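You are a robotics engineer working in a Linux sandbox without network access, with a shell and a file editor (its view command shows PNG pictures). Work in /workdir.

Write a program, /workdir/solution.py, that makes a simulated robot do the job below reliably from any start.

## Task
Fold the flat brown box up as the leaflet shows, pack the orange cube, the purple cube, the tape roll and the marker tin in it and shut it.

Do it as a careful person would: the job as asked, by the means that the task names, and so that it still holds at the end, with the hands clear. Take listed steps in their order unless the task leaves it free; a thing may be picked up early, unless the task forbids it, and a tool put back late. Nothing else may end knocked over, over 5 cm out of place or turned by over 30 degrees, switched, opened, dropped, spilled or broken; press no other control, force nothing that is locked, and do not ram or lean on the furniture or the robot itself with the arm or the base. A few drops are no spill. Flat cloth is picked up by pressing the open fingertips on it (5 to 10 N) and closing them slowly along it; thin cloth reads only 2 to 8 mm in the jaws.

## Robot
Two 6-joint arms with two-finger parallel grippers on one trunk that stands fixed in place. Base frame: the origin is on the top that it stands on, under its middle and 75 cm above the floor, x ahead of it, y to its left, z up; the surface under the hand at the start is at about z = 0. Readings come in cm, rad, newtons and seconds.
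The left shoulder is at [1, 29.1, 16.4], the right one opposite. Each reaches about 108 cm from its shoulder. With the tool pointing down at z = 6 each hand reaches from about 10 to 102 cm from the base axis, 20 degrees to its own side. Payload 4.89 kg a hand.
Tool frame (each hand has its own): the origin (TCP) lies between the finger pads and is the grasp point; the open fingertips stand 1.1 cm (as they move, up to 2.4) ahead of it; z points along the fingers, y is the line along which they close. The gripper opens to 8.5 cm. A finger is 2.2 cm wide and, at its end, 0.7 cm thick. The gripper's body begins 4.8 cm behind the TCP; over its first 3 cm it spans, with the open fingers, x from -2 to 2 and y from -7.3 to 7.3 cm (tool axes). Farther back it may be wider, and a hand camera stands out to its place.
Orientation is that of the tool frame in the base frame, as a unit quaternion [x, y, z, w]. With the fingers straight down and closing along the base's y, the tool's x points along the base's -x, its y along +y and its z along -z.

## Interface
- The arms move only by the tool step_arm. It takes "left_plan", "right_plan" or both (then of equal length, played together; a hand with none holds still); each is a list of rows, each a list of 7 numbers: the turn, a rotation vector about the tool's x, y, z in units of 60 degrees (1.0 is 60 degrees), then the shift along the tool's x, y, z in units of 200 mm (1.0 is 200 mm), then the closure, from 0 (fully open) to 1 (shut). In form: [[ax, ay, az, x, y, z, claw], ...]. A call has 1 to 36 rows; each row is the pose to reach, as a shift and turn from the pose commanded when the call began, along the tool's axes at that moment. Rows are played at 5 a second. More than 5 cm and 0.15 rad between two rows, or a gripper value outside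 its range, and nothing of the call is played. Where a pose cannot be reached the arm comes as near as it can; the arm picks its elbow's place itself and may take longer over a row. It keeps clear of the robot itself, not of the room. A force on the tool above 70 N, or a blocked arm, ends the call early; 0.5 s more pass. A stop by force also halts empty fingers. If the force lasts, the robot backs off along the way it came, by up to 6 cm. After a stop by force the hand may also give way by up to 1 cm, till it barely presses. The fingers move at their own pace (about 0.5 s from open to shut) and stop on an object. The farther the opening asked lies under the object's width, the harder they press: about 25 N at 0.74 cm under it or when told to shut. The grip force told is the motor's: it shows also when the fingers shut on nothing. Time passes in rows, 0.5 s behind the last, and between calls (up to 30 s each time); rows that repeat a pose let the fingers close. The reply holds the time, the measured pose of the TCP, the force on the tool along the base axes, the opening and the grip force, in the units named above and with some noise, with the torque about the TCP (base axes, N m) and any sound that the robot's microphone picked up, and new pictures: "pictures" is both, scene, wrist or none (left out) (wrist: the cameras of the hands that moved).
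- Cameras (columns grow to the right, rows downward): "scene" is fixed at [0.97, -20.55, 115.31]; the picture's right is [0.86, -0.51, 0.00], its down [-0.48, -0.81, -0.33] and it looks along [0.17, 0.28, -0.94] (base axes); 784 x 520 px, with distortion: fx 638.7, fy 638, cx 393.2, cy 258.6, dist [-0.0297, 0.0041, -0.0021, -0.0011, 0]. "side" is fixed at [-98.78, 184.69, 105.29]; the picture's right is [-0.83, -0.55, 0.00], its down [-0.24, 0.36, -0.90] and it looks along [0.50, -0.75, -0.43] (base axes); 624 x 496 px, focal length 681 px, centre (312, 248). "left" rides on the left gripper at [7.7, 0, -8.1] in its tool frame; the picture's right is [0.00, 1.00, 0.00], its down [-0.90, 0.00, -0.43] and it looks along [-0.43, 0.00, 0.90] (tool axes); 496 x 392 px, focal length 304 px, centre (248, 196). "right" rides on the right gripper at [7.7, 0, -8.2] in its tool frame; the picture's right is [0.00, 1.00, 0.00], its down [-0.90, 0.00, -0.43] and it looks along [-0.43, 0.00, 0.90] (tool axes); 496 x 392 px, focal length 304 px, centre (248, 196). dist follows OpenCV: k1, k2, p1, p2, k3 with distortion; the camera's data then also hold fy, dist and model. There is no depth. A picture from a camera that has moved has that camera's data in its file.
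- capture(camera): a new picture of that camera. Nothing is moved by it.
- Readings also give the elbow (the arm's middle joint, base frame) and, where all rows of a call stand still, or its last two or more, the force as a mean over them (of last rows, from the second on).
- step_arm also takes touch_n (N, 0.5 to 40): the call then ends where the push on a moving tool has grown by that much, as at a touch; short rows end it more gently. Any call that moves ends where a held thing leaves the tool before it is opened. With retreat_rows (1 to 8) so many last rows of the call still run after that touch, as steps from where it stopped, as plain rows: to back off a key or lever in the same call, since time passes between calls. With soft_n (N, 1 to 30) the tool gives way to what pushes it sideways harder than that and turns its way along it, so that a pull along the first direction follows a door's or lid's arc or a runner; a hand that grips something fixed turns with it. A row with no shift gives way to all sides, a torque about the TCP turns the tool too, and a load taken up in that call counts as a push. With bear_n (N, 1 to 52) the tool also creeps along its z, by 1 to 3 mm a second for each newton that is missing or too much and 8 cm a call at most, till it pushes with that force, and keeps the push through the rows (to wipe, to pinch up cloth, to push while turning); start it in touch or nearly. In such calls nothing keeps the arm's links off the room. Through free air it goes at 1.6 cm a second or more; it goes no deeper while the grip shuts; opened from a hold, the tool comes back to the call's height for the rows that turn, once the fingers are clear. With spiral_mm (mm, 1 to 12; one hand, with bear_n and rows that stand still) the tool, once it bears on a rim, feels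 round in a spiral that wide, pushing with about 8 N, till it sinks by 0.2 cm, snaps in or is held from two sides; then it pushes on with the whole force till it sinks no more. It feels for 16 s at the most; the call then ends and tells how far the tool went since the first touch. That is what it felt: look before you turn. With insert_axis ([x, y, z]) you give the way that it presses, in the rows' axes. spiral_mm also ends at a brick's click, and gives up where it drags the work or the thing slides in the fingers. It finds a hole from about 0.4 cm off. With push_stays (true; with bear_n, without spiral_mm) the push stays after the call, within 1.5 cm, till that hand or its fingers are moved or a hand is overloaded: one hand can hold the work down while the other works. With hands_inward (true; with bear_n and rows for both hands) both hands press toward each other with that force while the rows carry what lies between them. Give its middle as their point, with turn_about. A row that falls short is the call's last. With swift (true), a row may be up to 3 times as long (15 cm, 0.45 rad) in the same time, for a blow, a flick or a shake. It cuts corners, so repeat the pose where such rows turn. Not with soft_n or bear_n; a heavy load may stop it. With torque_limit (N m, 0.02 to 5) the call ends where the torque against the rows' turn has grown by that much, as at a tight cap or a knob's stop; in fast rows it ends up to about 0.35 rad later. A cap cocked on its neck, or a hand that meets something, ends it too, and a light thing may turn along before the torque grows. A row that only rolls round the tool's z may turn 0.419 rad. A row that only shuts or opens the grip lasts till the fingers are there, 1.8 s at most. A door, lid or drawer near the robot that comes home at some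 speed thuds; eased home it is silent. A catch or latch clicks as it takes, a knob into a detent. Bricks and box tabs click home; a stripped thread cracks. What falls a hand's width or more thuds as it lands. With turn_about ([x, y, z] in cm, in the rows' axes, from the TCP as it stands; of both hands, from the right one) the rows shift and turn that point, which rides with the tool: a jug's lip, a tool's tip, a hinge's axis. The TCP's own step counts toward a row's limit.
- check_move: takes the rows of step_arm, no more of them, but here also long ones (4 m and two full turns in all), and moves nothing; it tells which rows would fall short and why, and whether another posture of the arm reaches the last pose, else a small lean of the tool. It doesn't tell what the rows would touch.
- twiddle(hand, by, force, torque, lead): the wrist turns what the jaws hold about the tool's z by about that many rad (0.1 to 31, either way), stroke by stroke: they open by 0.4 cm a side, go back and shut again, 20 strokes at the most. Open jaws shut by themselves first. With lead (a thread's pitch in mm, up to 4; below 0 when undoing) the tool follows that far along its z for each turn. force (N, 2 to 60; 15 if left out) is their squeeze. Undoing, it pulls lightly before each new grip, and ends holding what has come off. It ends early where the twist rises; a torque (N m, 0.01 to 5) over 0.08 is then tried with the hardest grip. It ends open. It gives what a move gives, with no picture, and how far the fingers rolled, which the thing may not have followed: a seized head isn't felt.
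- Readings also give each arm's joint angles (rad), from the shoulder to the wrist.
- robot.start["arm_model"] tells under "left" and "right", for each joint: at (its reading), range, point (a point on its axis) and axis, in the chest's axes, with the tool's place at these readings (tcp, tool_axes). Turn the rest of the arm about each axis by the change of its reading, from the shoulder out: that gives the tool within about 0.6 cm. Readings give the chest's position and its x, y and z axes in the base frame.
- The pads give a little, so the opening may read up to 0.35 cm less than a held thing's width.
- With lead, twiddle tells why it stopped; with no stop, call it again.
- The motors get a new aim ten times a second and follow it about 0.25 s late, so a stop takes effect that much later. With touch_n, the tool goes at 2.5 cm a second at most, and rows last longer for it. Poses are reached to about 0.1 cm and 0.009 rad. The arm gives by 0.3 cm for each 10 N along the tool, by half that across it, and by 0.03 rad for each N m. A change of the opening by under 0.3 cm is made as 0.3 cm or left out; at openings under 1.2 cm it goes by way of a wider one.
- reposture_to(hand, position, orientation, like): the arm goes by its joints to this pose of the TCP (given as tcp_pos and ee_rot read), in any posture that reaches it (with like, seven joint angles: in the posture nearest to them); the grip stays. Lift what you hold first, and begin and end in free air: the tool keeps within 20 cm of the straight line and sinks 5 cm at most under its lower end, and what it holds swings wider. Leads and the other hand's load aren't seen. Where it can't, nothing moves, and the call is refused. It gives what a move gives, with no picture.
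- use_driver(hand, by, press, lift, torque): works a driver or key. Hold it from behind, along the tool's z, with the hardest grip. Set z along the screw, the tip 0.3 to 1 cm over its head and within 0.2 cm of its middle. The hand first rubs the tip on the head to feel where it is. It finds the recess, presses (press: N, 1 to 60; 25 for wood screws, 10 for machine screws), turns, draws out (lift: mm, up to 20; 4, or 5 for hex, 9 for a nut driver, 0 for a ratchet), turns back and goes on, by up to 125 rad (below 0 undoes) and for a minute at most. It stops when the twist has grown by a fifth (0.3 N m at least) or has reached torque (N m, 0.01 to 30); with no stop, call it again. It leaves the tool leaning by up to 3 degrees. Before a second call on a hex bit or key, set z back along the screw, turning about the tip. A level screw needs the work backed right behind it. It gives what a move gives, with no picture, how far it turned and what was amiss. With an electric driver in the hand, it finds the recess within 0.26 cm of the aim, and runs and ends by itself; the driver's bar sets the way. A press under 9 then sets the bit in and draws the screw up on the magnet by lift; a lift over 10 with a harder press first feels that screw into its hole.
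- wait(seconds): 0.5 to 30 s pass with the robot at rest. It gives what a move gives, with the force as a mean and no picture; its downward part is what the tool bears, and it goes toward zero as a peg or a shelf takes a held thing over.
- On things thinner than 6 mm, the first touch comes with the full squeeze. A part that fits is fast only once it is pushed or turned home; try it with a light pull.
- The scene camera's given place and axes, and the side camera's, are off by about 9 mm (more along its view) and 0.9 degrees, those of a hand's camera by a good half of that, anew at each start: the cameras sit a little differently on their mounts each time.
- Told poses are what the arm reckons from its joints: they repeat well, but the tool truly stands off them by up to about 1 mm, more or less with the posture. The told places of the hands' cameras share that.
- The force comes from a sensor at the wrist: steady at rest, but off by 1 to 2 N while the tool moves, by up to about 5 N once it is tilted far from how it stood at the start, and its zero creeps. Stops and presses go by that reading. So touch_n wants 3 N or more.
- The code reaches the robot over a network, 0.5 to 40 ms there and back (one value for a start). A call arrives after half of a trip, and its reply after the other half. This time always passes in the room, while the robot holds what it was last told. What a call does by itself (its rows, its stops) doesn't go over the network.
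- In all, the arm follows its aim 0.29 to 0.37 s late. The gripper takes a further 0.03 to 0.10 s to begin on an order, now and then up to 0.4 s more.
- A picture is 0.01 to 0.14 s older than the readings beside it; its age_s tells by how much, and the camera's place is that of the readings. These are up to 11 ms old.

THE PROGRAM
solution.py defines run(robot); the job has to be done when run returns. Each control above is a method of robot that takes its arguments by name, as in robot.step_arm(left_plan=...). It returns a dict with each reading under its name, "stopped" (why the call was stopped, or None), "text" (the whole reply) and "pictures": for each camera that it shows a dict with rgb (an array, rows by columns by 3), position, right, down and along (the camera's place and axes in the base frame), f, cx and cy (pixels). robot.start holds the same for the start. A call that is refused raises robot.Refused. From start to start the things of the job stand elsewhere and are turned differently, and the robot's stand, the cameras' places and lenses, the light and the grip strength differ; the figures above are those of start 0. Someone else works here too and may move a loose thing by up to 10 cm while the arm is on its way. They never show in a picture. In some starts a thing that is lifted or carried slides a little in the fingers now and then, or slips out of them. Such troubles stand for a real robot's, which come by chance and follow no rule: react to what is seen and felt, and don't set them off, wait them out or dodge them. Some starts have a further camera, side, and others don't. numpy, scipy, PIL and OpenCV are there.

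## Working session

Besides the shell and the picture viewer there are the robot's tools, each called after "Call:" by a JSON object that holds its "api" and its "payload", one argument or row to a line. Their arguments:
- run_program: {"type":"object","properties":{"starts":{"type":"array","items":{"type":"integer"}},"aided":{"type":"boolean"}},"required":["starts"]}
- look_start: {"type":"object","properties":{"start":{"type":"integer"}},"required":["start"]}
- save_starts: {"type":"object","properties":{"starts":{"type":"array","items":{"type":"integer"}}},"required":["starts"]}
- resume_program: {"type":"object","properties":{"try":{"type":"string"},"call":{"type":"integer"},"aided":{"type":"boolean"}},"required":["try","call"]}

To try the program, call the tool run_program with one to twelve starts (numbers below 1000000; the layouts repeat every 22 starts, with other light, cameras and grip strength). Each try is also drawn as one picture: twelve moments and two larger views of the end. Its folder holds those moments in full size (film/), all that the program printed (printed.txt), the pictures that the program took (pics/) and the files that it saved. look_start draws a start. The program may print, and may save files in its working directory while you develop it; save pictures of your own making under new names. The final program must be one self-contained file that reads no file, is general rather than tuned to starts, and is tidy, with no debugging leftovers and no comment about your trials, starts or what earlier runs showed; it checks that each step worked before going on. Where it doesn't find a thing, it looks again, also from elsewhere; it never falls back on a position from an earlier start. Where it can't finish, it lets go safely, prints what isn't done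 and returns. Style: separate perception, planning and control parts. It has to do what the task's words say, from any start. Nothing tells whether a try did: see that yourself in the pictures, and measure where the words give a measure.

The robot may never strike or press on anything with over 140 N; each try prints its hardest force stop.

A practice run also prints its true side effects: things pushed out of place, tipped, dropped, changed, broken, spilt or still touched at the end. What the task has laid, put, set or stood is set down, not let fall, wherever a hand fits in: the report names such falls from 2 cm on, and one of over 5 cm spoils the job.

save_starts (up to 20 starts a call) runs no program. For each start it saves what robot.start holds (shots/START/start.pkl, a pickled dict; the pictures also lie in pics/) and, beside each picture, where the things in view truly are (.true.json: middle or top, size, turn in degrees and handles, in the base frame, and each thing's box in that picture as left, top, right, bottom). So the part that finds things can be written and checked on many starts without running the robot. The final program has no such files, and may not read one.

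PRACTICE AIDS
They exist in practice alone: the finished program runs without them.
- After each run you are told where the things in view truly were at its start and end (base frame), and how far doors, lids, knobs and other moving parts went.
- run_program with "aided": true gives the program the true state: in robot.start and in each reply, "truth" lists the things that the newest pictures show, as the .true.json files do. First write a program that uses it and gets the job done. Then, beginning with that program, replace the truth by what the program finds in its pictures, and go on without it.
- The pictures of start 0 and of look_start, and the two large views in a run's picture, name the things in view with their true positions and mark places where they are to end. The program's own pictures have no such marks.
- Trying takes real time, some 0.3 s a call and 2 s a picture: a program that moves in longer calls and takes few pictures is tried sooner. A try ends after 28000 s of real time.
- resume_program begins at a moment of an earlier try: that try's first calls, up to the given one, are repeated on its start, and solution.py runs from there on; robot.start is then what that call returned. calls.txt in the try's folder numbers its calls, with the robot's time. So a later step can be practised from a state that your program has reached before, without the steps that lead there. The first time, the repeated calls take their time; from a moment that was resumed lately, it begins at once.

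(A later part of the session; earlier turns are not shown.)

```bash
cd /workdir && cat src/70_job.py && cat src/55_eyes.py
```

```text
# ======================================================================================
# The job
# ======================================================================================
# Two rounds of survey poses for the left hand: x, y, the camera's side, and the wrist's lean toward the robot.
SURVEYS = [[(30, 25, 0, 0), (38, 30, 180, 10), (28, 48, 90, 0), (26, 62, 90, 0), (30, 60, 0, 0), (24, 22, 270, 0)],
           [(30, 15, 45, 0), (34, 18, 180, 15), (36, 35, 0, 0), (40, 55, 180, 5), (22, 72, 0, 0), (30, 45, 270, 0)]]
SURVEY_HEIGHT = 42.0

# For each stroke, the crease angles that it should leave, then those that it leaves when it goes wrong halfway.
OUTCOMES = {**{name: [{name: 84}] for name in SIDES + EARS},
            "inner": [{"front": 47, "rim": 2, "inner": 23}, {"front": 0, "rim": 2, "inner": 65}],
            "roll": [{"front": 90, "rim": 90, "inner": 90}, {"front": 60, "rim": 30, "inner": 70}],
            "flap": [{"flap": 60}],
            **{name: [LET_GO, {"back": 0, "lid": 50}] for name in WINGS},
            "shut": [{"back": 90, "lid": 90}, {"back": 70, "lid": 50}]}


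class Job(Folder, Packer):
    """The steps of the job, each checked and repeated if it did not work."""

    def survey(self):
        """Looks over the table and finds the things of the job."""
        arms, scene, eyes = self.arms, self.scene, self.eyes
        for hand in HANDS:
            arms.shift(hand, (SURVEY_HEIGHT + 2 - arms.pose(hand)[2, 3]) * Z)
        for spots in SURVEYS:
            sights = []
            for hand, (x, y, facing, lean) in product(HANDS, spots):
                side = -MIRROR[hand]
                if arms.travel(scene, hand, pose((x, side * y, SURVEY_HEIGHT), upright(side * facing, lean, 180)), 0.0):
                    sights.append(eyes.look(hand))
            if eyes.find_furniture(sights):
                break
        else:
            raise Failed("the flat box, its leaflet and the tray were not all found")
        unseen = [name for name in GOODS if not eyes.find_good(sights, name, scene.tray, 16)]
        for name in unseen:
            self.search(name, scene.tray)
        blank = apply(scene.box, box_points(scene.angles)[::4])
        for hand, again in product(HANDS, (False, True)):
            with suppress(Failed):
                sights.append(eyes.look(self.view(blank, (34, 40), [hand], again)))
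        if not eyes.find_furniture(sights):
            self.inspect()

    def work(self, todo, stroke_for, act, claw=1.0):
        """Makes strokes, and looks at what each did, until `todo` names none."""
        angles, trouble = self.scene.angles, "it does not stay folded"
        for _ in range(len(todo()) + 3):
            if not todo():
                break
            before, name = dict(angles), todo()[0]
            try:
                plan = self.take_up(lambda: [stroke_for(each, angles) for each in todo()], claw)
                name = plan.stroke.name
                act(plan)
            except Failed as error:
                trouble = error
                print('RETRY', error)
                self.back_off()
            outcomes = OUTCOMES[name]
            self.inspect(*outcomes, *[{key: before[key] for key in outcome} for outcome in outcomes[:1]])
        if todo():
            raise Failed(f"{todo()[0]}: {trouble}")

    def fold_body(self):
        self.work(lambda: self.unfolded(SIDES), flap_stroke, lambda plan: self.fold_flap(plan, 6.0))
        self.work(lambda: self.unfolded(EARS), ear_stroke, self.fold_ear)
        self.work(lambda: ["inner"] * len(self.unfolded(["front"], 30)), flap_stroke, self.raise_front)
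        self.work(lambda: ["roll"] * bool(self.unfolded(["front", "rim"], 80)), roll_stroke, self.roll_inner)

    def fold_lid(self):
        self.work(lambda: self.unfolded(["flap"], 40), flap_stroke, lambda plan: self.fold_flap(plan, 3.0))
        self.work(lambda: self.unfolded(WINGS), lid_stroke, self.fold_back_and_wings, claw_for(RIDING_WIDTH))

    def pack(self):
        scene = self.scene
        for _ in range(12):
            if not scene.goods:
                self.count_goods()
            if not scene.goods:
                break
            name = next(name for name in GOODS if name in scene.goods)
            near = scene.goods[name]
            try:
                plan = self.make_room(lambda: [pack_stroke(scene, name)])
                print('pack', name, plan.hand, round(plan.room, 1), round(plan.score, 1), 't', round(self.arms.reply['time_s']))
                self.take(plan)
                self.put(plan)
            except Failed as error:
                print('RETRY', error)
                near = next((self.arms.pose(hand) for hand in HANDS if self.arms.carrying[hand]), near)
                self.back_off()
                self.search(name, planar(*near[:2, 3], 0))
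        if len(scene.packed) < len(GOODS):
            raise Failed("not in the box: " + ", ".join(name for name in GOODS if name not in scene.packed))

    def close(self):
        self.work(lambda: ["shut"] * bool(self.unfolded(["back"], 75) or slope(self.scene.angles) < 172), shut_stroke, self.shut)


def run(robot):
    arms, scene = Arms(robot), Scene()
    job = Job(arms, scene, Eyes(robot, arms, scene))
    steps = [("find the things", job.survey), ("fold the box's walls", job.fold_body), ("fold its lid", job.fold_lid),
             ("pack the goods", job.pack), ("shut the box", job.close)]
    for done, (_, step) in enumerate(steps):
        try:
            step()
        except Failed as error:
            with suppress(Failed):
                job.back_off()
            print(f"Stopped, because {error}. Not done:", "; ".join(name for name, _ in steps[done:]))
            return
    print("The box is folded, packed and shut.")
# ======================================================================================
# Perception: keeping the scene up to date
# ======================================================================================
CARRIED = np.concatenate([ring(3.0, z, 8) for z in (-1.0, 3.0)])
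TRAY_SOLID = np.concatenate([ring(TRAY_SIZE / 2, z, 24, True) for z in (0, 3.8)])


class Eyes:
    """Takes pictures with the hands' cameras and enters what they show into the scene."""

    def __init__(self, robot, arms, scene):
        self.robot, self.arms, self.scene = robot, arms, scene
        self.mounts, self.neutral = dict.fromkeys(HANDS, np.eye(4)), dict.fromkeys(HANDS)

    def look(self, hand):
        picture = self.robot.capture(camera=hand)["pictures"][hand]
        sight = Sight(hand, picture, self.mounts[hand], [self.arms.balls(each) for each in HANDS], self.neutral[hand])
        sight.hidden |= sight.shadow([apply(self.arms.pose(each), CARRIED) for each in HANDS if self.arms.carrying[each]])
        self.neutral[hand] = sight.neutral
        return sight

    def find_furniture(self, sights):
        """Finds the leaflet, the flat blank, the tray and the clutter; returns whether all were found.
        The blank's known outline also shows how the cameras truly sit on their mounts."""
        scene = self.scene
        leaflet = find_pattern(sights, "leaflet", planar(44, 0, 0), (27, 48, 60), (1.5, 1.5, 5))
        outlines = [card_outline(sight, leaflet) for sight in sights]
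        fit = max((fit_box(outlines, box, scene.angles, {}, loose_mounts=True)
                   for box in box_candidates(outlines, scene.angles, planar(25, 0, 0), (26, 50, 180), 4)), key=lambda fit: fit.overlap)
        print('   survey fit', round(fit.agreement, 2), round(fit.overlap, 2), fit.length)
        if leaflet is None or fit.agreement < 0.85 or fit.length < 200:
            return False
        self.mounts = {hand: self.mounts[hand] @ fit.mounts[hand] for hand in HANDS}
        for sight in sights:
            sight.pose = sight.pose @ fit.mounts[sight.hand]
        scene.box, scene.leaflet = fit.box, find_pattern(sights, "leaflet", leaflet, (2, 2, 5), (1, 1, 2.5))
        scene.tray = find_pattern(sights, "tray", planar(28, 0, 0), (30, 85, 90), (2, 2, 9))
        if scene.leaflet is None or scene.tray is None:
            return False
        scene.clutter = find_clutter(sights, [apply(leaflet, LEAFLET_SOLID), apply(scene.tray, TRAY_SOLID)]
                                     + [apply(scene.box, slab) for slab in SLABS.values()])
        return True

    def find_box(self, sights, outcomes, spans):
        """Finds where the box lies, within `spans` of where it was, and which outcome, a set of crease angles, it
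        shows. The lid, and creases that are far from that outcome, are entered as they are seen.
        Returns whether the box was found."""
        scene, outlines = self.scene, [card_outline(sight, self.scene.leaflet) for sight in sights]
        watched = {name: 25.0 for outcome in outcomes for name in outcome if name != "rim"}
        shapes = [{**scene.angles, **outcome} for outcome in outcomes or [{}]]
        sound = lambda fit: fit.agreement > 0.75 and fit.overlap > 0.8 and fit.length > 35

        def best_fit(boxes):
            fits = [(fit_box(outlines, box, angles, {**slack(angles), **watched}), angles) for box in boxes for angles in shapes]
            return max(fits, key=lambda both: both[0].overlap - 0.0005 * departure(both[0].angles, both[1]))

        fit, angles = best_fit([scene.box])
        if not sound(fit) or fit.agreement < 0.85:
            fit, angles = best_fit([scene.box, *box_candidates(outlines, shapes[0], scene.box, spans, 3)])
        print('   fit', round(fit.agreement, 2), round(fit.overlap, 2), fit.length, {n: round(fit.angles[n]) for n in watched})
        if sound(fit):
            as_seen = [name for name in watched if name in ("back", "lid") or abs(fit.angles[name] - angles[name]) > 11]
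            scene.angles.update(angles, **{name: fit.angles[name] for name in as_seen})
            scene.box = fit_box(outlines, fit.box, scene.angles, slack(scene.angles)).box
        return sound(fit)

    def confirm_box(self, hands):
        """Refines the box's place from close by; returns False if it is not where it was thought to be."""
        scene = self.scene
        outlines = [card_outline(self.look(hand), scene.leaflet) for hand in hands]
        fit = fit_box(outlines, scene.box, scene.angles, slack(scene.angles), sway=0.2)
        distance, angle = gap(scene.box, fit.box)
        print('   confirm', round(fit.agreement, 2), round(fit.overlap, 2), fit.length, round(distance, 2), round(np.degrees(angle), 1))
        if fit.length < 12:
            return fit.overlap > 0.6
        if fit.agreement < 0.6 or distance + 15 * angle > 1.5:
            return False
        scene.box = fit.box
        return True

    def find_good(self, sights, name, near, span):
        """Looks for a good within `span` of a pose; returns whether it is there."""
        scene, turns = self.scene, 45 * (GOODS[name].period == 90)
        found = find_pattern(sights, name, shifted(near, (GOODS_LEVEL - near[2, 3]) * Z), (span, span, turns), (0.6, 0.6, 10))
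        if found is not None:
            scene.forget(name)
            inside = np.linalg.inv(scene.box) @ found
            if np.abs(inside[:2, 3]).max() < 9:
                scene.packed[name] = inside
            else:
                scene.goods[name], scene.clutter = found, scene.clutter.cleared(found[:3, 3], GOODS[name].width / 2 + 2.2)
        return found is not None


def slack(angles):
    """How far the creases that bear a raised panel may be off their reckoned angles."""
    return {name: 4.0 for name, panel in PANELS.items() if name != "rim" and (angles[name] or "ear" in name and angles[panel.parent])}


def departure(angles, expected):
    return max(abs(angles[name] - expected[name]) for name in PANELS)
```

Call:
{"api": "run_program", "payload": {
  "starts": [3,6,9,11,15,8],
  "aided": true
}}

```text
start 3: the program ran to its end; ended at 1210 s after 488 calls; force stops 0; side effects: none; picture: runs/086_start3/film.png
truly, at the start (base frame, cm): flat brown box middle [7.5, -21.3, 0.2], turned 28.0 degrees; orange cube middle [9.4, -75.4, 2.1], turned -179.0 degrees; flat brown box inside top [7.4, -21.1, 0.3], turned 28.0 degrees; purple cube middle [0.1, -74.4, 2.1], turned 169.0 degrees; tape roll middle [10.6, -65.0, 1.4], turned 174.0 degrees; marker tin middle [1.2, -63.9, 1.9], turned 174.0 degrees; test lamp switch middle [41.7, -86.1, 3.0], turned to 7.0 degrees (shut -7.0, open 7.0); violet test lamp middle [43.6, -83.6, 4.2], turned 142.0 degrees; flat box leaflet middle [40.3, -17.3, 13.3], turned -96.0 degrees; tracker power switch middle [44.5, -100.0, 5.1], turned to -7.0 degrees (shut -7.0, open 7.0); small white box middle [48.1, 10.1, 3.4], turned -90.0 degrees; goods tray middle [5.4, -69.4, 0.7], turned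 174.0 degrees; log key middle [44.5, -105.0, 4.8], slid to -0.0 (shut 0.0, open 0.5); calibration key middle [44.5, -110.0, 4.8], slid to -0.0 (shut 0.0, open 0.5); mailer box lid middle [74.0, -39.7, 7.5], turned to -0.0 degrees (shut 0.0, open 125.0); blue marker box middle [66.5, -92.0, 3.4], turned -102.0 degrees
truly, at the end (base frame, cm): flat brown box middle [9.7, 17.5, 0.2], turned -93.0 degrees; orange cube middle [6.9, 21.2, 2.0], turned 133.0 degrees; flat brown box inside top [9.9, 17.5, 0.3], turned -93.0 degrees; purple cube middle [6.5, 13.8, 2.0], turned 133.0 degrees; tape roll middle [13.4, 13.5, 1.3], turned -16.0 degrees; marker tin middle [13.7, 21.1, 1.8], turned -167.0 degrees; flat brown box wall top middle [0.1, 17.9, 5.2], turned to 85.7 degrees (shut 90.0, open 0.0); flat brown box lid flap middle [29.6, 16.5, 20.8], turned to 103.6 degrees (shut 90.0, open 0.0); flat brown box front wall middle [-0.2, 18.0, 2.7], turned to 89.4 degrees (shut 90.0, open 0.0); flat brown box inner wall middle [0.5, 17.9, 2.7], turned to 93.4 degrees (shut 90.0, open 0.0); flat brown box right front ear middle [-0.2, 11.5, 2.7], turned to 89.6 degrees (shut 90.0, open 0.0); flat brown box right side middle [9.2, 8.1, 2.7], turned to 89.7 degrees (shut 90.0, open 0.0); flat brown box lid middle [27.5, 16.6, 11.9], turned to 21.3 degrees (shut 90.0, open 0.0); flat brown box right lid wing middle [25.4, 7.6, 13.1], turned to 85.5 degrees (shut 90.0, open 0.0); flat brown box left side middle [10.1, 26.9, 2.7], turned to 89.0 degrees (shut 90.0, open 0.0); flat brown box left lid wing middle [26.4, 26.2, 13.1], turned to 73.3 degrees (shut 90.0, open 0.0)
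truly, parts that move: test lamp switch turns from -7 (shut) to 7 (open) degrees: 7 at the start, 7 to 7 on the way, 7 at the end; tracker power switch turns from -7 (shut) to 7 (open) degrees: -7 at the start, -7 to -7 on the way, -7 at the end; log key slides from 0 (shut) to 5 (open) mm: -0 at the start, -0 to -0 on the way, -0 at the end; calibration key slides from 0 (shut) to 5 (open) mm: -0 at the start, -0 to -0 on the way, -0 at the end; mailer box lid turns from 0 (shut) to 125 (open) degrees: -0 at the start, -0 to -0 on the way, -0 at the end; record key slides from 0 (shut) to 5 (open) mm: -0 at the start, -0 to -0 on the way, -0 at the end; table scale tare button slides from 0 (shut) to 2 (open) mm: -0 at the start, -0 to -0 on the way, -0 at the end; flat brown box right front ear turns from 90 (shut) to 0 (open) degrees: -0 at the start, -24 to 145 on the way, 89.6 at the end
RETRY the lid is caught
RETRY the lid is caught
RETRY the lid is caught
RETRY the lid is caught
Stopped, because shut: the lid is caught. Not done: shut the box
real 1998.2225801944733

start 6: the program ran to its end; ended at 381 s after 162 calls; force stops 0; side effects: none; picture: runs/086_start6/film.png
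truly, at the start (base frame, cm): flat brown box middle [15.5, 23.1, 0.2], turned 14.0 degrees; orange cube middle [20.5, -7.6, 2.1], turned -13.0 degrees; flat brown box inside top [15.4, 23.2, 0.3], turned 14.0 degrees; purple cube middle [29.3, -10.9, 2.1], turned -25.0 degrees; tape roll middle [16.9, -17.5, 1.4], turned -20.0 degrees; marker tin middle [25.7, -20.7, 1.9], turned -20.0 degrees; flat box leaflet middle [56.1, 19.0, 13.3], turned -90.0 degrees; mailer box lid middle [79.0, 5.3, 7.5], turned to -0.0 degrees (shut 0.0, open 125.0); violet test lamp middle [48.6, -38.6, 4.2], turned 142.0 degrees; test lamp switch middle [46.7, -41.1, 3.0], turned to 7.0 degrees (shut -7.0, open 7.0); blue marker box middle [71.5, -47.0, 3.4], turned -102.0 degrees; tracker power switch middle [49.5, -55.0, 5.1], turned to -7.0 degrees (shut -7.0, open 7.0); large mailer box middle [82.2, 5.2, 4.1], turned -91.0 degrees; log key middle [49.5, -60.0, 4.8], slid to -0.0 (shut 0.0, open 0.5); small white box middle [53.1, 55.1, 3.4], turned -90.0 degrees; calibration key middle [49.5, -65.0, 4.8], slid to -0.0 (shut 0.0, open 0.5)
truly, at the end (base frame, cm): flat brown box middle [22.0, 22.8, 0.2], turned 44.0 degrees; orange cube middle [20.5, -7.6, 2.1], turned -13.0 degrees; flat brown box inside top [21.9, 22.9, 0.3], turned 44.0 degrees; purple cube middle [29.3, -10.9, 2.1], turned -25.0 degrees; tape roll middle [16.9, -17.5, 1.4], turned -20.0 degrees; marker tin middle [25.7, -20.7, 1.9], turned -20.0 degrees; flat brown box left side middle [13.4, 14.5, 0.4], turned to 6.0 degrees (shut 90.0, open 0.0); flat brown box left back ear middle [4.9, 23.5, 0.4], turned to 0.1 degrees (shut 90.0, open 0.0); flat brown box left front ear middle [22.1, 5.5, 0.4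], turned to 0.0 degrees (shut 90.0, open 0.0); flat brown box back wall middle [13.4, 31.7, 0.2], turned to 0.0 degrees (shut 90.0, open 0.0); flat brown box front wall middle [30.6, 13.8, 0.2], turned to 0.0 degrees (shut 90.0, open 0.0); flat brown box wall top middle [32.6, 11.8, 0.2], turned to -0.0 degrees (shut 90.0, open 0.0); flat brown box right side middle [29.0, 29.5, 2.7], turned to 83.3 degrees (shut 90.0, open 0.0); flat brown box inner wall middle [34.5, 9.7, 0.2], turned to -0.0 degrees (shut 90.0, open 0.0); flat brown box right back ear middle [20.7, 38.6, 2.6], turned to -6.0 degrees (shut 90.0, open 0.0); flat brown box right front ear middle [37.9, 20.7, 2.6], turned to -6.0 degrees (shut 90.0, open 0.0)
truly, parts that move: mailer box lid turns from 0 (shut) to 125 (open) degrees: -0 at the start, -0 to -0 on the way, -0 at the end; test lamp switch turns from -7 (shut) to 7 (open) degrees: 7 at the start, 7 to 7 on the way, 7 at the end; tracker power switch turns from -7 (shut) to 7 (open) degrees: -7 at the start, -7 to -7 on the way, -7 at the end; log key slides from 0 (shut) to 5 (open) mm: -0 at the start, -0 to -0 on the way, -0 at the end; calibration key slides from 0 (shut) to 5 (open) mm: -0 at the start, -0 to -0 on the way, -0 at the end; record key slides from 0 (shut) to 5 (open) mm: -0 at the start, -0 to -0 on the way, -0 at the end; flat brown box right side turns from 90 (shut) to 0 (open) degrees: 0 at the start, 0 to 143 on the way, 83.3 at the end; flat brown box right front ear turns from 90 (shut) to 0 (open) degrees: -0 at the start, -19 to -0 on the way, -6 at the end
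Stopped, because left side: it does not stay folded. Not done: fold the box's walls; fold its lid; pack the goods; shut the box
real 640.3383576869965

start 9: the program ran to its end; ended at 1160 s after 484 calls; force stops 0; side effects: none; picture: runs/086_start9/film.png
truly, at the start (base frame, cm): flat brown box middle [10.7, 21.8, 0.2], turned -11.0 degrees; orange cube middle [-0.6, -24.9, 2.1], turned 85.0 degrees; flat brown box inside top [10.7, 22.0, 0.3], turned -11.0 degrees; purple cube middle [1.3, -15.7, 2.1], turned 73.0 degrees; tape roll middle [9.7, -27.0, 1.4], turned 78.0 degrees; marker tin middle [11.6, -17.8, 1.9], turned 78.0 degrees; mailer box lid middle [74.0, 0.3, 7.5], turned to -0.0 degrees (shut 0.0, open 125.0); tracker power switch middle [44.5, -60.0, 5.1], turned to -7.0 degrees (shut -7.0, open 7.0); large mailer box middle [77.2, 0.2, 4.1], turned -91.0 degrees; log key middle [44.5, -65.0, 4.8], slid to -0.0 (shut 0.0, open 0.5); flat box leaflet middle [40.9, 11.4, 13.3], turned -97.0 degrees; calibration key middle [44.5, -70.0, 4.8], slid to -0.0 (shut 0.0, open 0.5); blue marker box middle [66.5, -52.0, 3.4], turned -102.0 degrees; record key middle [44.5, -75.0, 4.8], slid to -0.0 (shut 0.0, open 0.5); test lamp switch middle [41.7, -46.1, 3.0], turned to 7.0 degrees (shut -7.0, open 7.0); violet test lamp middle [43.6, -43.6, 4.2], turned 142.0 degrees
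truly, at the end (base frame, cm): flat brown box middle [10.8, 17.0, 0.2], turned -60.0 degrees; orange cube middle [6.1, 18.2, 2.0], turned -119.0 degrees; purple cube middle [9.6, 12.0, 2.0], turned 180.0 degrees; tape roll middle [12.3, 22.0, 1.3], turned -91.0 degrees; marker tin middle [16.4, 15.6, 1.8], turned 134.0 degrees; flat brown box wall top middle [2.5, 12.2, 5.2], turned to 89.5 degrees (shut 90.0, open 0.0); flat brown box front wall middle [2.2, 12.0, 2.7], turned to 89.4 degrees (shut 90.0, open 0.0); flat brown box inner wall middle [2.8, 12.4, 2.7], turned to 89.7 degrees (shut 90.0, open 0.0); flat brown box lid flap middle [3.5, 12.8, 2.8], turned to 103.3 degrees (shut 90.0, open 0.0); flat brown box left front ear middle [-0.7, 17.8, 2.7], turned to 89.6 degrees (shut 90.0, open 0.0); flat brown box right front ear middle [5.8, 6.6, 2.7], turned to 89.6 degrees (shut 90.0, open 0.0); flat brown box lid middle [11.2, 17.2, 5.0], turned to 90.7 degrees (shut 90.0, open 0.0); flat brown box left side middle [6.1, 25.2, 2.7], turned to 89.3 degrees (shut 90.0, open 0.0); flat brown box right lid wing middle [15.5, 9.3, 3.0], turned to 87.9 degrees (shut 90.0, open 0.0); flat brown box right side middle [15.5, 8.9, 2.7], turned to 89.8 degrees (shut 90.0, open 0.0); flat brown box left back ear middle [15.8, 27.5, 2.7], turned to 90.0 degrees (shut 90.0, open 0.0)
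truly, parts that move: mailer box lid turns from 0 (shut) to 125 (open) degrees: -0 at the start, -0 to -0 on the way, -0 at the end; tracker power switch turns from -7 (shut) to 7 (open) degrees: -7 at the start, -7 to -7 on the way, -7 at the end; log key slides from 0 (shut) to 5 (open) mm: -0 at the start, -0 to -0 on the way, -0 at the end; calibration key slides from 0 (shut) to 5 (open) mm: -0 at the start, -0 to -0 on the way, -0 at the end; record key slides from 0 (shut) to 5 (open) mm: -0 at the start, -0 to -0 on the way, -0 at the end; test lamp switch turns from -7 (shut) to 7 (open) degrees: 7 at the start, 7 to 7 on the way, 7 at the end; flat brown box right back ear turns from 90 (shut) to 0 (open) degrees: 0 at the start, -20.3 to 151.9 on the way, 89.3 at the end; flat brown box right side turns from 90 (shut) to 0 (open) degrees: 0 at the start, 0 to 143.5 on the way, 89.8 at the end
The box is folded, packed and shut.
real 2072.6971945762634

start 11: the program ran to its end; ended at 1019 s after 447 calls; force stops 1, the hardest at 70 N; side effects: none; picture: runs/086_start11/film.png
truly, at the start (base frame, cm): flat brown box middle [9.6, -22.1, 0.2], turned 10.0 degrees; orange cube middle [13.2, -61.8, 2.1], turned -40.0 degrees; flat brown box inside top [9.6, -22.0, 0.3], turned 10.0 degrees; purple cube middle [19.5, -68.7, 2.1], turned -52.0 degrees; tape roll middle [5.4, -68.9, 1.4], turned -47.0 degrees; marker tin middle [11.8, -75.8, 1.9], turned -47.0 degrees; flat box leaflet middle [49.2, -23.0, 13.3], turned -90.0 degrees; small white box middle [48.1, 10.1, 3.4], turned -90.0 degrees; mailer box lid middle [74.0, -39.7, 7.5], turned to -0.0 degrees (shut 0.0, open 125.0); violet test lamp middle [43.6, -83.6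, 4.2], turned 142.0 degrees; flat brown box right back ear middle [19.1, -7.8, 0.2], turned to 0.0 degrees (shut 90.0, open 0.0); large mailer box middle [77.2, -39.8, 4.1], turned -91.0 degrees; flat brown box right side middle [21.3, -20.0, 0.2], turned to 0.0 degrees (shut 90.0, open 0.0); test lamp switch middle [41.7, -86.1, 3.0], turned to 7.0 degrees (shut -7.0, open 7.0); flat brown box right lid wing middle [15.9, 4.1, 0.2], turned to 0.0 degrees (shut 90.0, open 0.0); flat brown box right front ear middle [23.5, -32.3, 0.2], turned to -0.0 degrees (shut 90.0, open 0.0)
truly, at the end (base frame, cm): flat brown box middle [26.0, -11.4, 0.2], turned 5.0 degrees; flat brown box inside top [26.0, -11.2, 0.3], turned 5.0 degrees; tape roll middle [22.0, -8.0, 1.3], turned -98.0 degrees; marker tin middle [30.1, -14.8, 1.8], turned 171.0 degrees; flat brown box wall top middle [26.8, -21.0, 5.2], turned to 89.8 degrees (shut 90.0, open 0.0); flat brown box front wall middle [26.8, -21.3, 2.7], turned to 89.4 degrees (shut 90.0, open 0.0); flat brown box inner wall middle [26.8, -20.6, 2.7], turned to 89.3 degrees (shut 90.0, open 0.0); flat brown box lid flap middle [26.7, -19.8, 2.7], turned to 103.3 degrees (shut 90.0, open 0.0); flat brown box right front ear middle [33.2, -20.4, 2.7], turned to 89.6 degrees (shut 90.0, open 0.0); flat brown box left front ear middle [20.3, -21.5, 2.7], turned to 89.6 degrees (shut 90.0, open 0.0); flat brown box lid middle [26.0, -10.9, 4.9], turned to 90.9 degrees (shut 90.0, open 0.0); flat brown box right lid wing middle [35.0, -10.5, 3.0], turned to 87.9 degrees (shut 90.0, open 0.0); flat brown box right side middle [35.4, -10.6, 2.7], turned to 89.7 degrees (shut 90.0, open 0.0); flat box leaflet middle [49.2, -23.0,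 13.3], turned -90.0 degrees; flat brown box left lid wing middle [17.0, -12.0, 3.0], turned to 87.9 degrees (shut 90.0, open 0.0); flat brown box left side middle [16.6, -12.2, 2.7], turned to 89.3 degrees (shut 90.0, open 0.0)
truly, parts that move: mailer box lid turns from 0 (shut) to 125 (open) degrees: -0 at the start, -0 to -0 on the way, -0 at the end; flat brown box right back ear turns from 90 (shut) to 0 (open) degrees: 0 at the start, -17.6 to 152 on the way, 90 at the end; flat brown box right side turns from 90 (shut) to 0 (open) degrees: 0 at the start, 0 to 142.5 on the way, 89.7 at the end; test lamp switch turns from -7 (shut) to 7 (open) degrees: 7 at the start, 7 to 7 on the way, 7 at the end; flat brown box right lid wing turns from 90 (shut) to 0 (open) degrees: 0 at the start, 0 to 148.2 on the way, 87.9 at the end; flat brown box right front ear turns from 90 (shut) to 0 (open) degrees: -0 at the start, -17.6 to 145 on the way, 89.6 at the end; table scale tare button slides from 0 (shut) to 2 (open) mm: -0 at the start, -0 to -0 on the way, -0 at the end; flat brown box back wall turns from 90 (shut) to 0 (open) degrees: -0 at the start, -0.8 to 90.5 on the way, 90.5 at the end
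RETRY the card's edge is not where it was seen
RETRY the purple cube is not between the fingers
The box is folded, packed and shut.
real 1741.2764253616333

start 15: the program ran to its end; ended at 1390 s after 582 calls; force stops 1, the hardest at 92 N; side effects: none; picture: runs/086_start15/film.png
truly, at the start (base frame, cm): flat brown box middle [11.8, 20.0, 0.2], turned 13.0 degrees; orange cube middle [17.8, -19.5, 2.1], turned 16.0 degrees; flat brown box inside top [11.7, 20.2, 0.3], turned 13.0 degrees; purple cube middle [27.1, -18.0, 2.1], turned 4.0 degrees; tape roll middle [19.4, -29.9, 1.4], turned 9.0 degrees; marker tin middle [28.7, -28.4, 1.9], turned 9.0 degrees; flat box leaflet middle [41.2, 19.2, 13.3], turned -104.0 degrees; blue marker box middle [66.5, -47.0, 3.4], turned -102.0 degrees; tracker power switch middle [44.5, -55.0, 5.1], turned to -7.0 degrees (shut -7.0, open 7.0); mailer box lid middle [74.0, 5.3, 7.5], turned to -0.0 degrees (shut 0.0, open 125.0); violet test lamp middle [43.6, -38.6, 4.2], turned 142.0 degrees; test lamp switch middle [41.7, -41.1, 3.0], turned to 7.0 degrees (shut -7.0, open 7.0); log key middle [44.5, -60.0, 4.8], slid to -0.0 (shut 0.0, open 0.5); calibration key middle [44.5, -65.0, 4.8], slid to -0.0 (shut 0.0, open 0.5); large mailer box middle [77.2, 5.2, 4.1], turned -91.0 degrees; record key middle [44.5, -70.0, 4.8], slid to -0.0 (shut 0.0, open 0.5)
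truly, at the end (base frame, cm): flat brown box middle [5.3, 18.1, 0.2], turned -64.0 degrees; orange cube middle [1.9, 20.2, 2.0], turned -17.0 degrees; flat brown box inside top [5.4, 18.1, 0.3], turned -64.0 degrees; purple cube middle [4.6, 13.2, 2.0], turned -19.0 degrees; tape roll middle [11.1, 16.2, 1.3], turned -51.0 degrees; marker tin middle [7.3, 23.5, 1.8], turned -14.0 degrees; flat brown box wall top middle [-3.4, 13.9, 5.2], turned to 78.7 degrees (shut 90.0, open 0.0); flat brown box inner wall middle [-3.1, 14.1, 2.8], turned to 100.3 degrees (shut 90.0, open 0.0); flat brown box front wall middle [-3.7, 13.8, 2.7], turned to 89.5 degrees (shut 90.0, open 0.0); flat brown box right front ear middle [-0.6, 8.0, 2.7], turned to 89.6 degrees (shut 90.0, open 0.0); flat brown box right side middle [9.4, 9.5, 2.7], turned to 88.7 degrees (shut 90.0, open 0.0); flat brown box left side middle [1.2, 26.6, 2.7], turned to 88.8 degrees (shut 90.0, open 0.0); flat brown box lid flap middle [28.1, 29.0, 16.3], turned to 101.7 degrees (shut 90.0, open 0.0); flat brown box right lid wing middle [27.0, 18.3, 9.7], turned to 82.3 degrees (shut 90.0, open 0.0); flat brown box right back ear middle [17.1, 16.3, 2.7], turned to 83.7 degrees (shut 90.0, open 0.0); flat brown box left back ear middle [11.3, 28.4, 2.7], turned to 83.5 degrees (shut 90.0, open 0.0)
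truly, parts that move: tracker power switch turns from -7 (shut) to 7 (open) degrees: -7 at the start, -7 to -7 on the way, -7 at the end; mailer box lid turns from 0 (shut) to 125 (open) degrees: -0 at the start, -0 to -0 on the way, -0 at the end; test lamp switch turns from -7 (shut) to 7 (open) degrees: 7 at the start, 7 to 7 on the way, 7 at the end; log key slides from 0 (shut) to 5 (open) mm: -0 at the start, -0 to -0 on the way, -0 at the end; calibration key slides from 0 (shut) to 5 (open) mm: -0 at the start, -0 to -0 on the way, -0 at the end; record key slides from 0 (shut) to 5 (open) mm: -0 at the start, -0 to -0 on the way, -0 at the end; flat brown box right side turns from 90 (shut) to 0 (open) degrees: 0 at the start, 0 to 142.1 on the way, 88.7 at the end; flat brown box right back ear turns from 90 (shut) to 0 (open) degrees: 0 at the start, -16.4 to 148.5 on the way, 83.7 at the end
RETRY there is no place with room for the right wing
RETRY the lid is caught
RETRY the lid is caught
RETRY the right hand's move ended early (stopped in row 25 (right hand): the force on the tool passed its limit at 92 N (the readings are from after the sto
RETRY the lid is caught
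Stopped, because shut: the lid is caught. Not done: shut the box
real 2285.5018408298492

start 8: the program ran to its end; ended at 1189 s after 507 calls; force stops 0; side effects: none; picture: runs/086_start8/film.png
truly, at the start (base frame, cm): flat brown box middle [10.9, 21.5, 0.2], turned -23.0 degrees; orange cube middle [1.5, -16.3, 2.1], turned 23.0 degrees; flat brown box inside top [11.0, 21.6, 0.3], turned -23.0 degrees; purple cube middle [10.6, -13.7, 2.1], turned 11.0 degrees; marker tin middle [13.5, -23.8, 1.9], turned 16.0 degrees; test lamp switch middle [41.7, -41.1, 3.0], turned to 7.0 degrees (shut -7.0, open 7.0); violet test lamp middle [43.6, -38.6, 4.2], turned 142.0 degrees; tracker power switch middle [44.5, -55.0, 5.1], turned to -7.0 degrees (shut -7.0, open 7.0); flat box leaflet middle [47.3, 18.7, 13.3], turned -84.0 degrees; log key middle [44.5, -60.0, 4.8], slid to -0.0 (shut 0.0, open 0.5); blue marker box middle [66.5, -47.0, 3.4], turned -102.0 degrees; mailer box lid middle [74.0, 5.3, 7.5], turned to -0.0 degrees (shut 0.0, open 125.0); large mailer box middle [77.2, 5.2, 4.1], turned -91.0 degrees
truly, at the end (base frame, cm): flat brown box middle [29.3, -13.9, 0.2], turned 15.0 degrees; orange cube middle [26.7, -18.2, 2.0], turned 45.0 degrees; flat brown box inside top [29.3, -13.7, 0.3], turned 15.0 degrees; purple cube middle [33.9, -16.2, 2.0], turned 59.0 degrees; tape roll middle [24.9, -11.1, 1.3], turned 14.0 degrees; marker tin middle [32.0, -9.5, 1.8], turned -90.0 degrees; flat brown box wall top middle [31.8, -23.2, 5.2], turned to 88.6 degrees (shut 90.0, open 0.0); flat brown box front wall middle [31.9, -23.5, 2.7], turned to 89.4 degrees (shut 90.0, open 0.0); flat brown box inner wall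 middle [31.7, -22.8, 2.7], turned to 90.6 degrees (shut 90.0, open 0.0); flat brown box left front ear middle [25.5, -24.8, 2.7], turned to 89.6 degrees (shut 90.0, open 0.0); flat brown box right side middle [38.4, -11.4, 2.7], turned to 89.2 degrees (shut 90.0, open 0.0); flat brown box lid flap middle [23.0, 9.8, 17.5], turned to 103.8 degrees (shut 90.0, open 0.0); flat brown box left side middle [20.2, -16.3, 2.7], turned to 89.1 degrees (shut 90.0, open 0.0); violet test lamp middle [43.6, -38.6, 4.2], turned 142.0 degrees; flat brown box left lid wing middle [15.6, 2.2, 10.9], turned to 85.3 degrees (shut 90.0, open 0.0); flat brown box lid middle [24.0, 5.9, 9.4], turned to 28.7 degrees (shut 90.0, open 0.0)
truly, parts that move: test lamp switch turns from -7 (shut) to 7 (open) degrees: 7 at the start, 7 to 7 on the way, 7 at the end; tracker power switch turns from -7 (shut) to 7 (open) degrees: -7 at the start, -7 to -7 on the way, -7 at the end; log key slides from 0 (shut) to 5 (open) mm: -0 at the start, -0 to -0 on the way, -0 at the end; mailer box lid turns from 0 (shut) to 125 (open) degrees: -0 at the start, -0 to -0 on the way, -0 at the end; flat brown box right back ear turns from 90 (shut) to 0 (open) degrees: 0 at the start, -23 to 149.2 on the way, 84.2 at the end; flat brown box right side turns from 90 (shut) to 0 (open) degrees: 0 at the start, 0 to 144.5 on the way, 89.2 at the end; flat brown box right lid wing turns from 90 (shut) to 0 (open) degrees: 0 at the start, 0 to 148.3 on the way, 85.3 at the end; flat brown box back wall turns from 90 (shut) to 0 (open) degrees: -0 at the start, -2 to 59.2 on the way, 48.9 at the end
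RETRY there is no place with room for the right wing
RETRY the lid is caught
RETRY the lid is caught
RETRY the lid is caught
RETRY the lid is caught
Stopped, because shut: the lid is caught. Not done: shut the box
real 2090.217211484909
```

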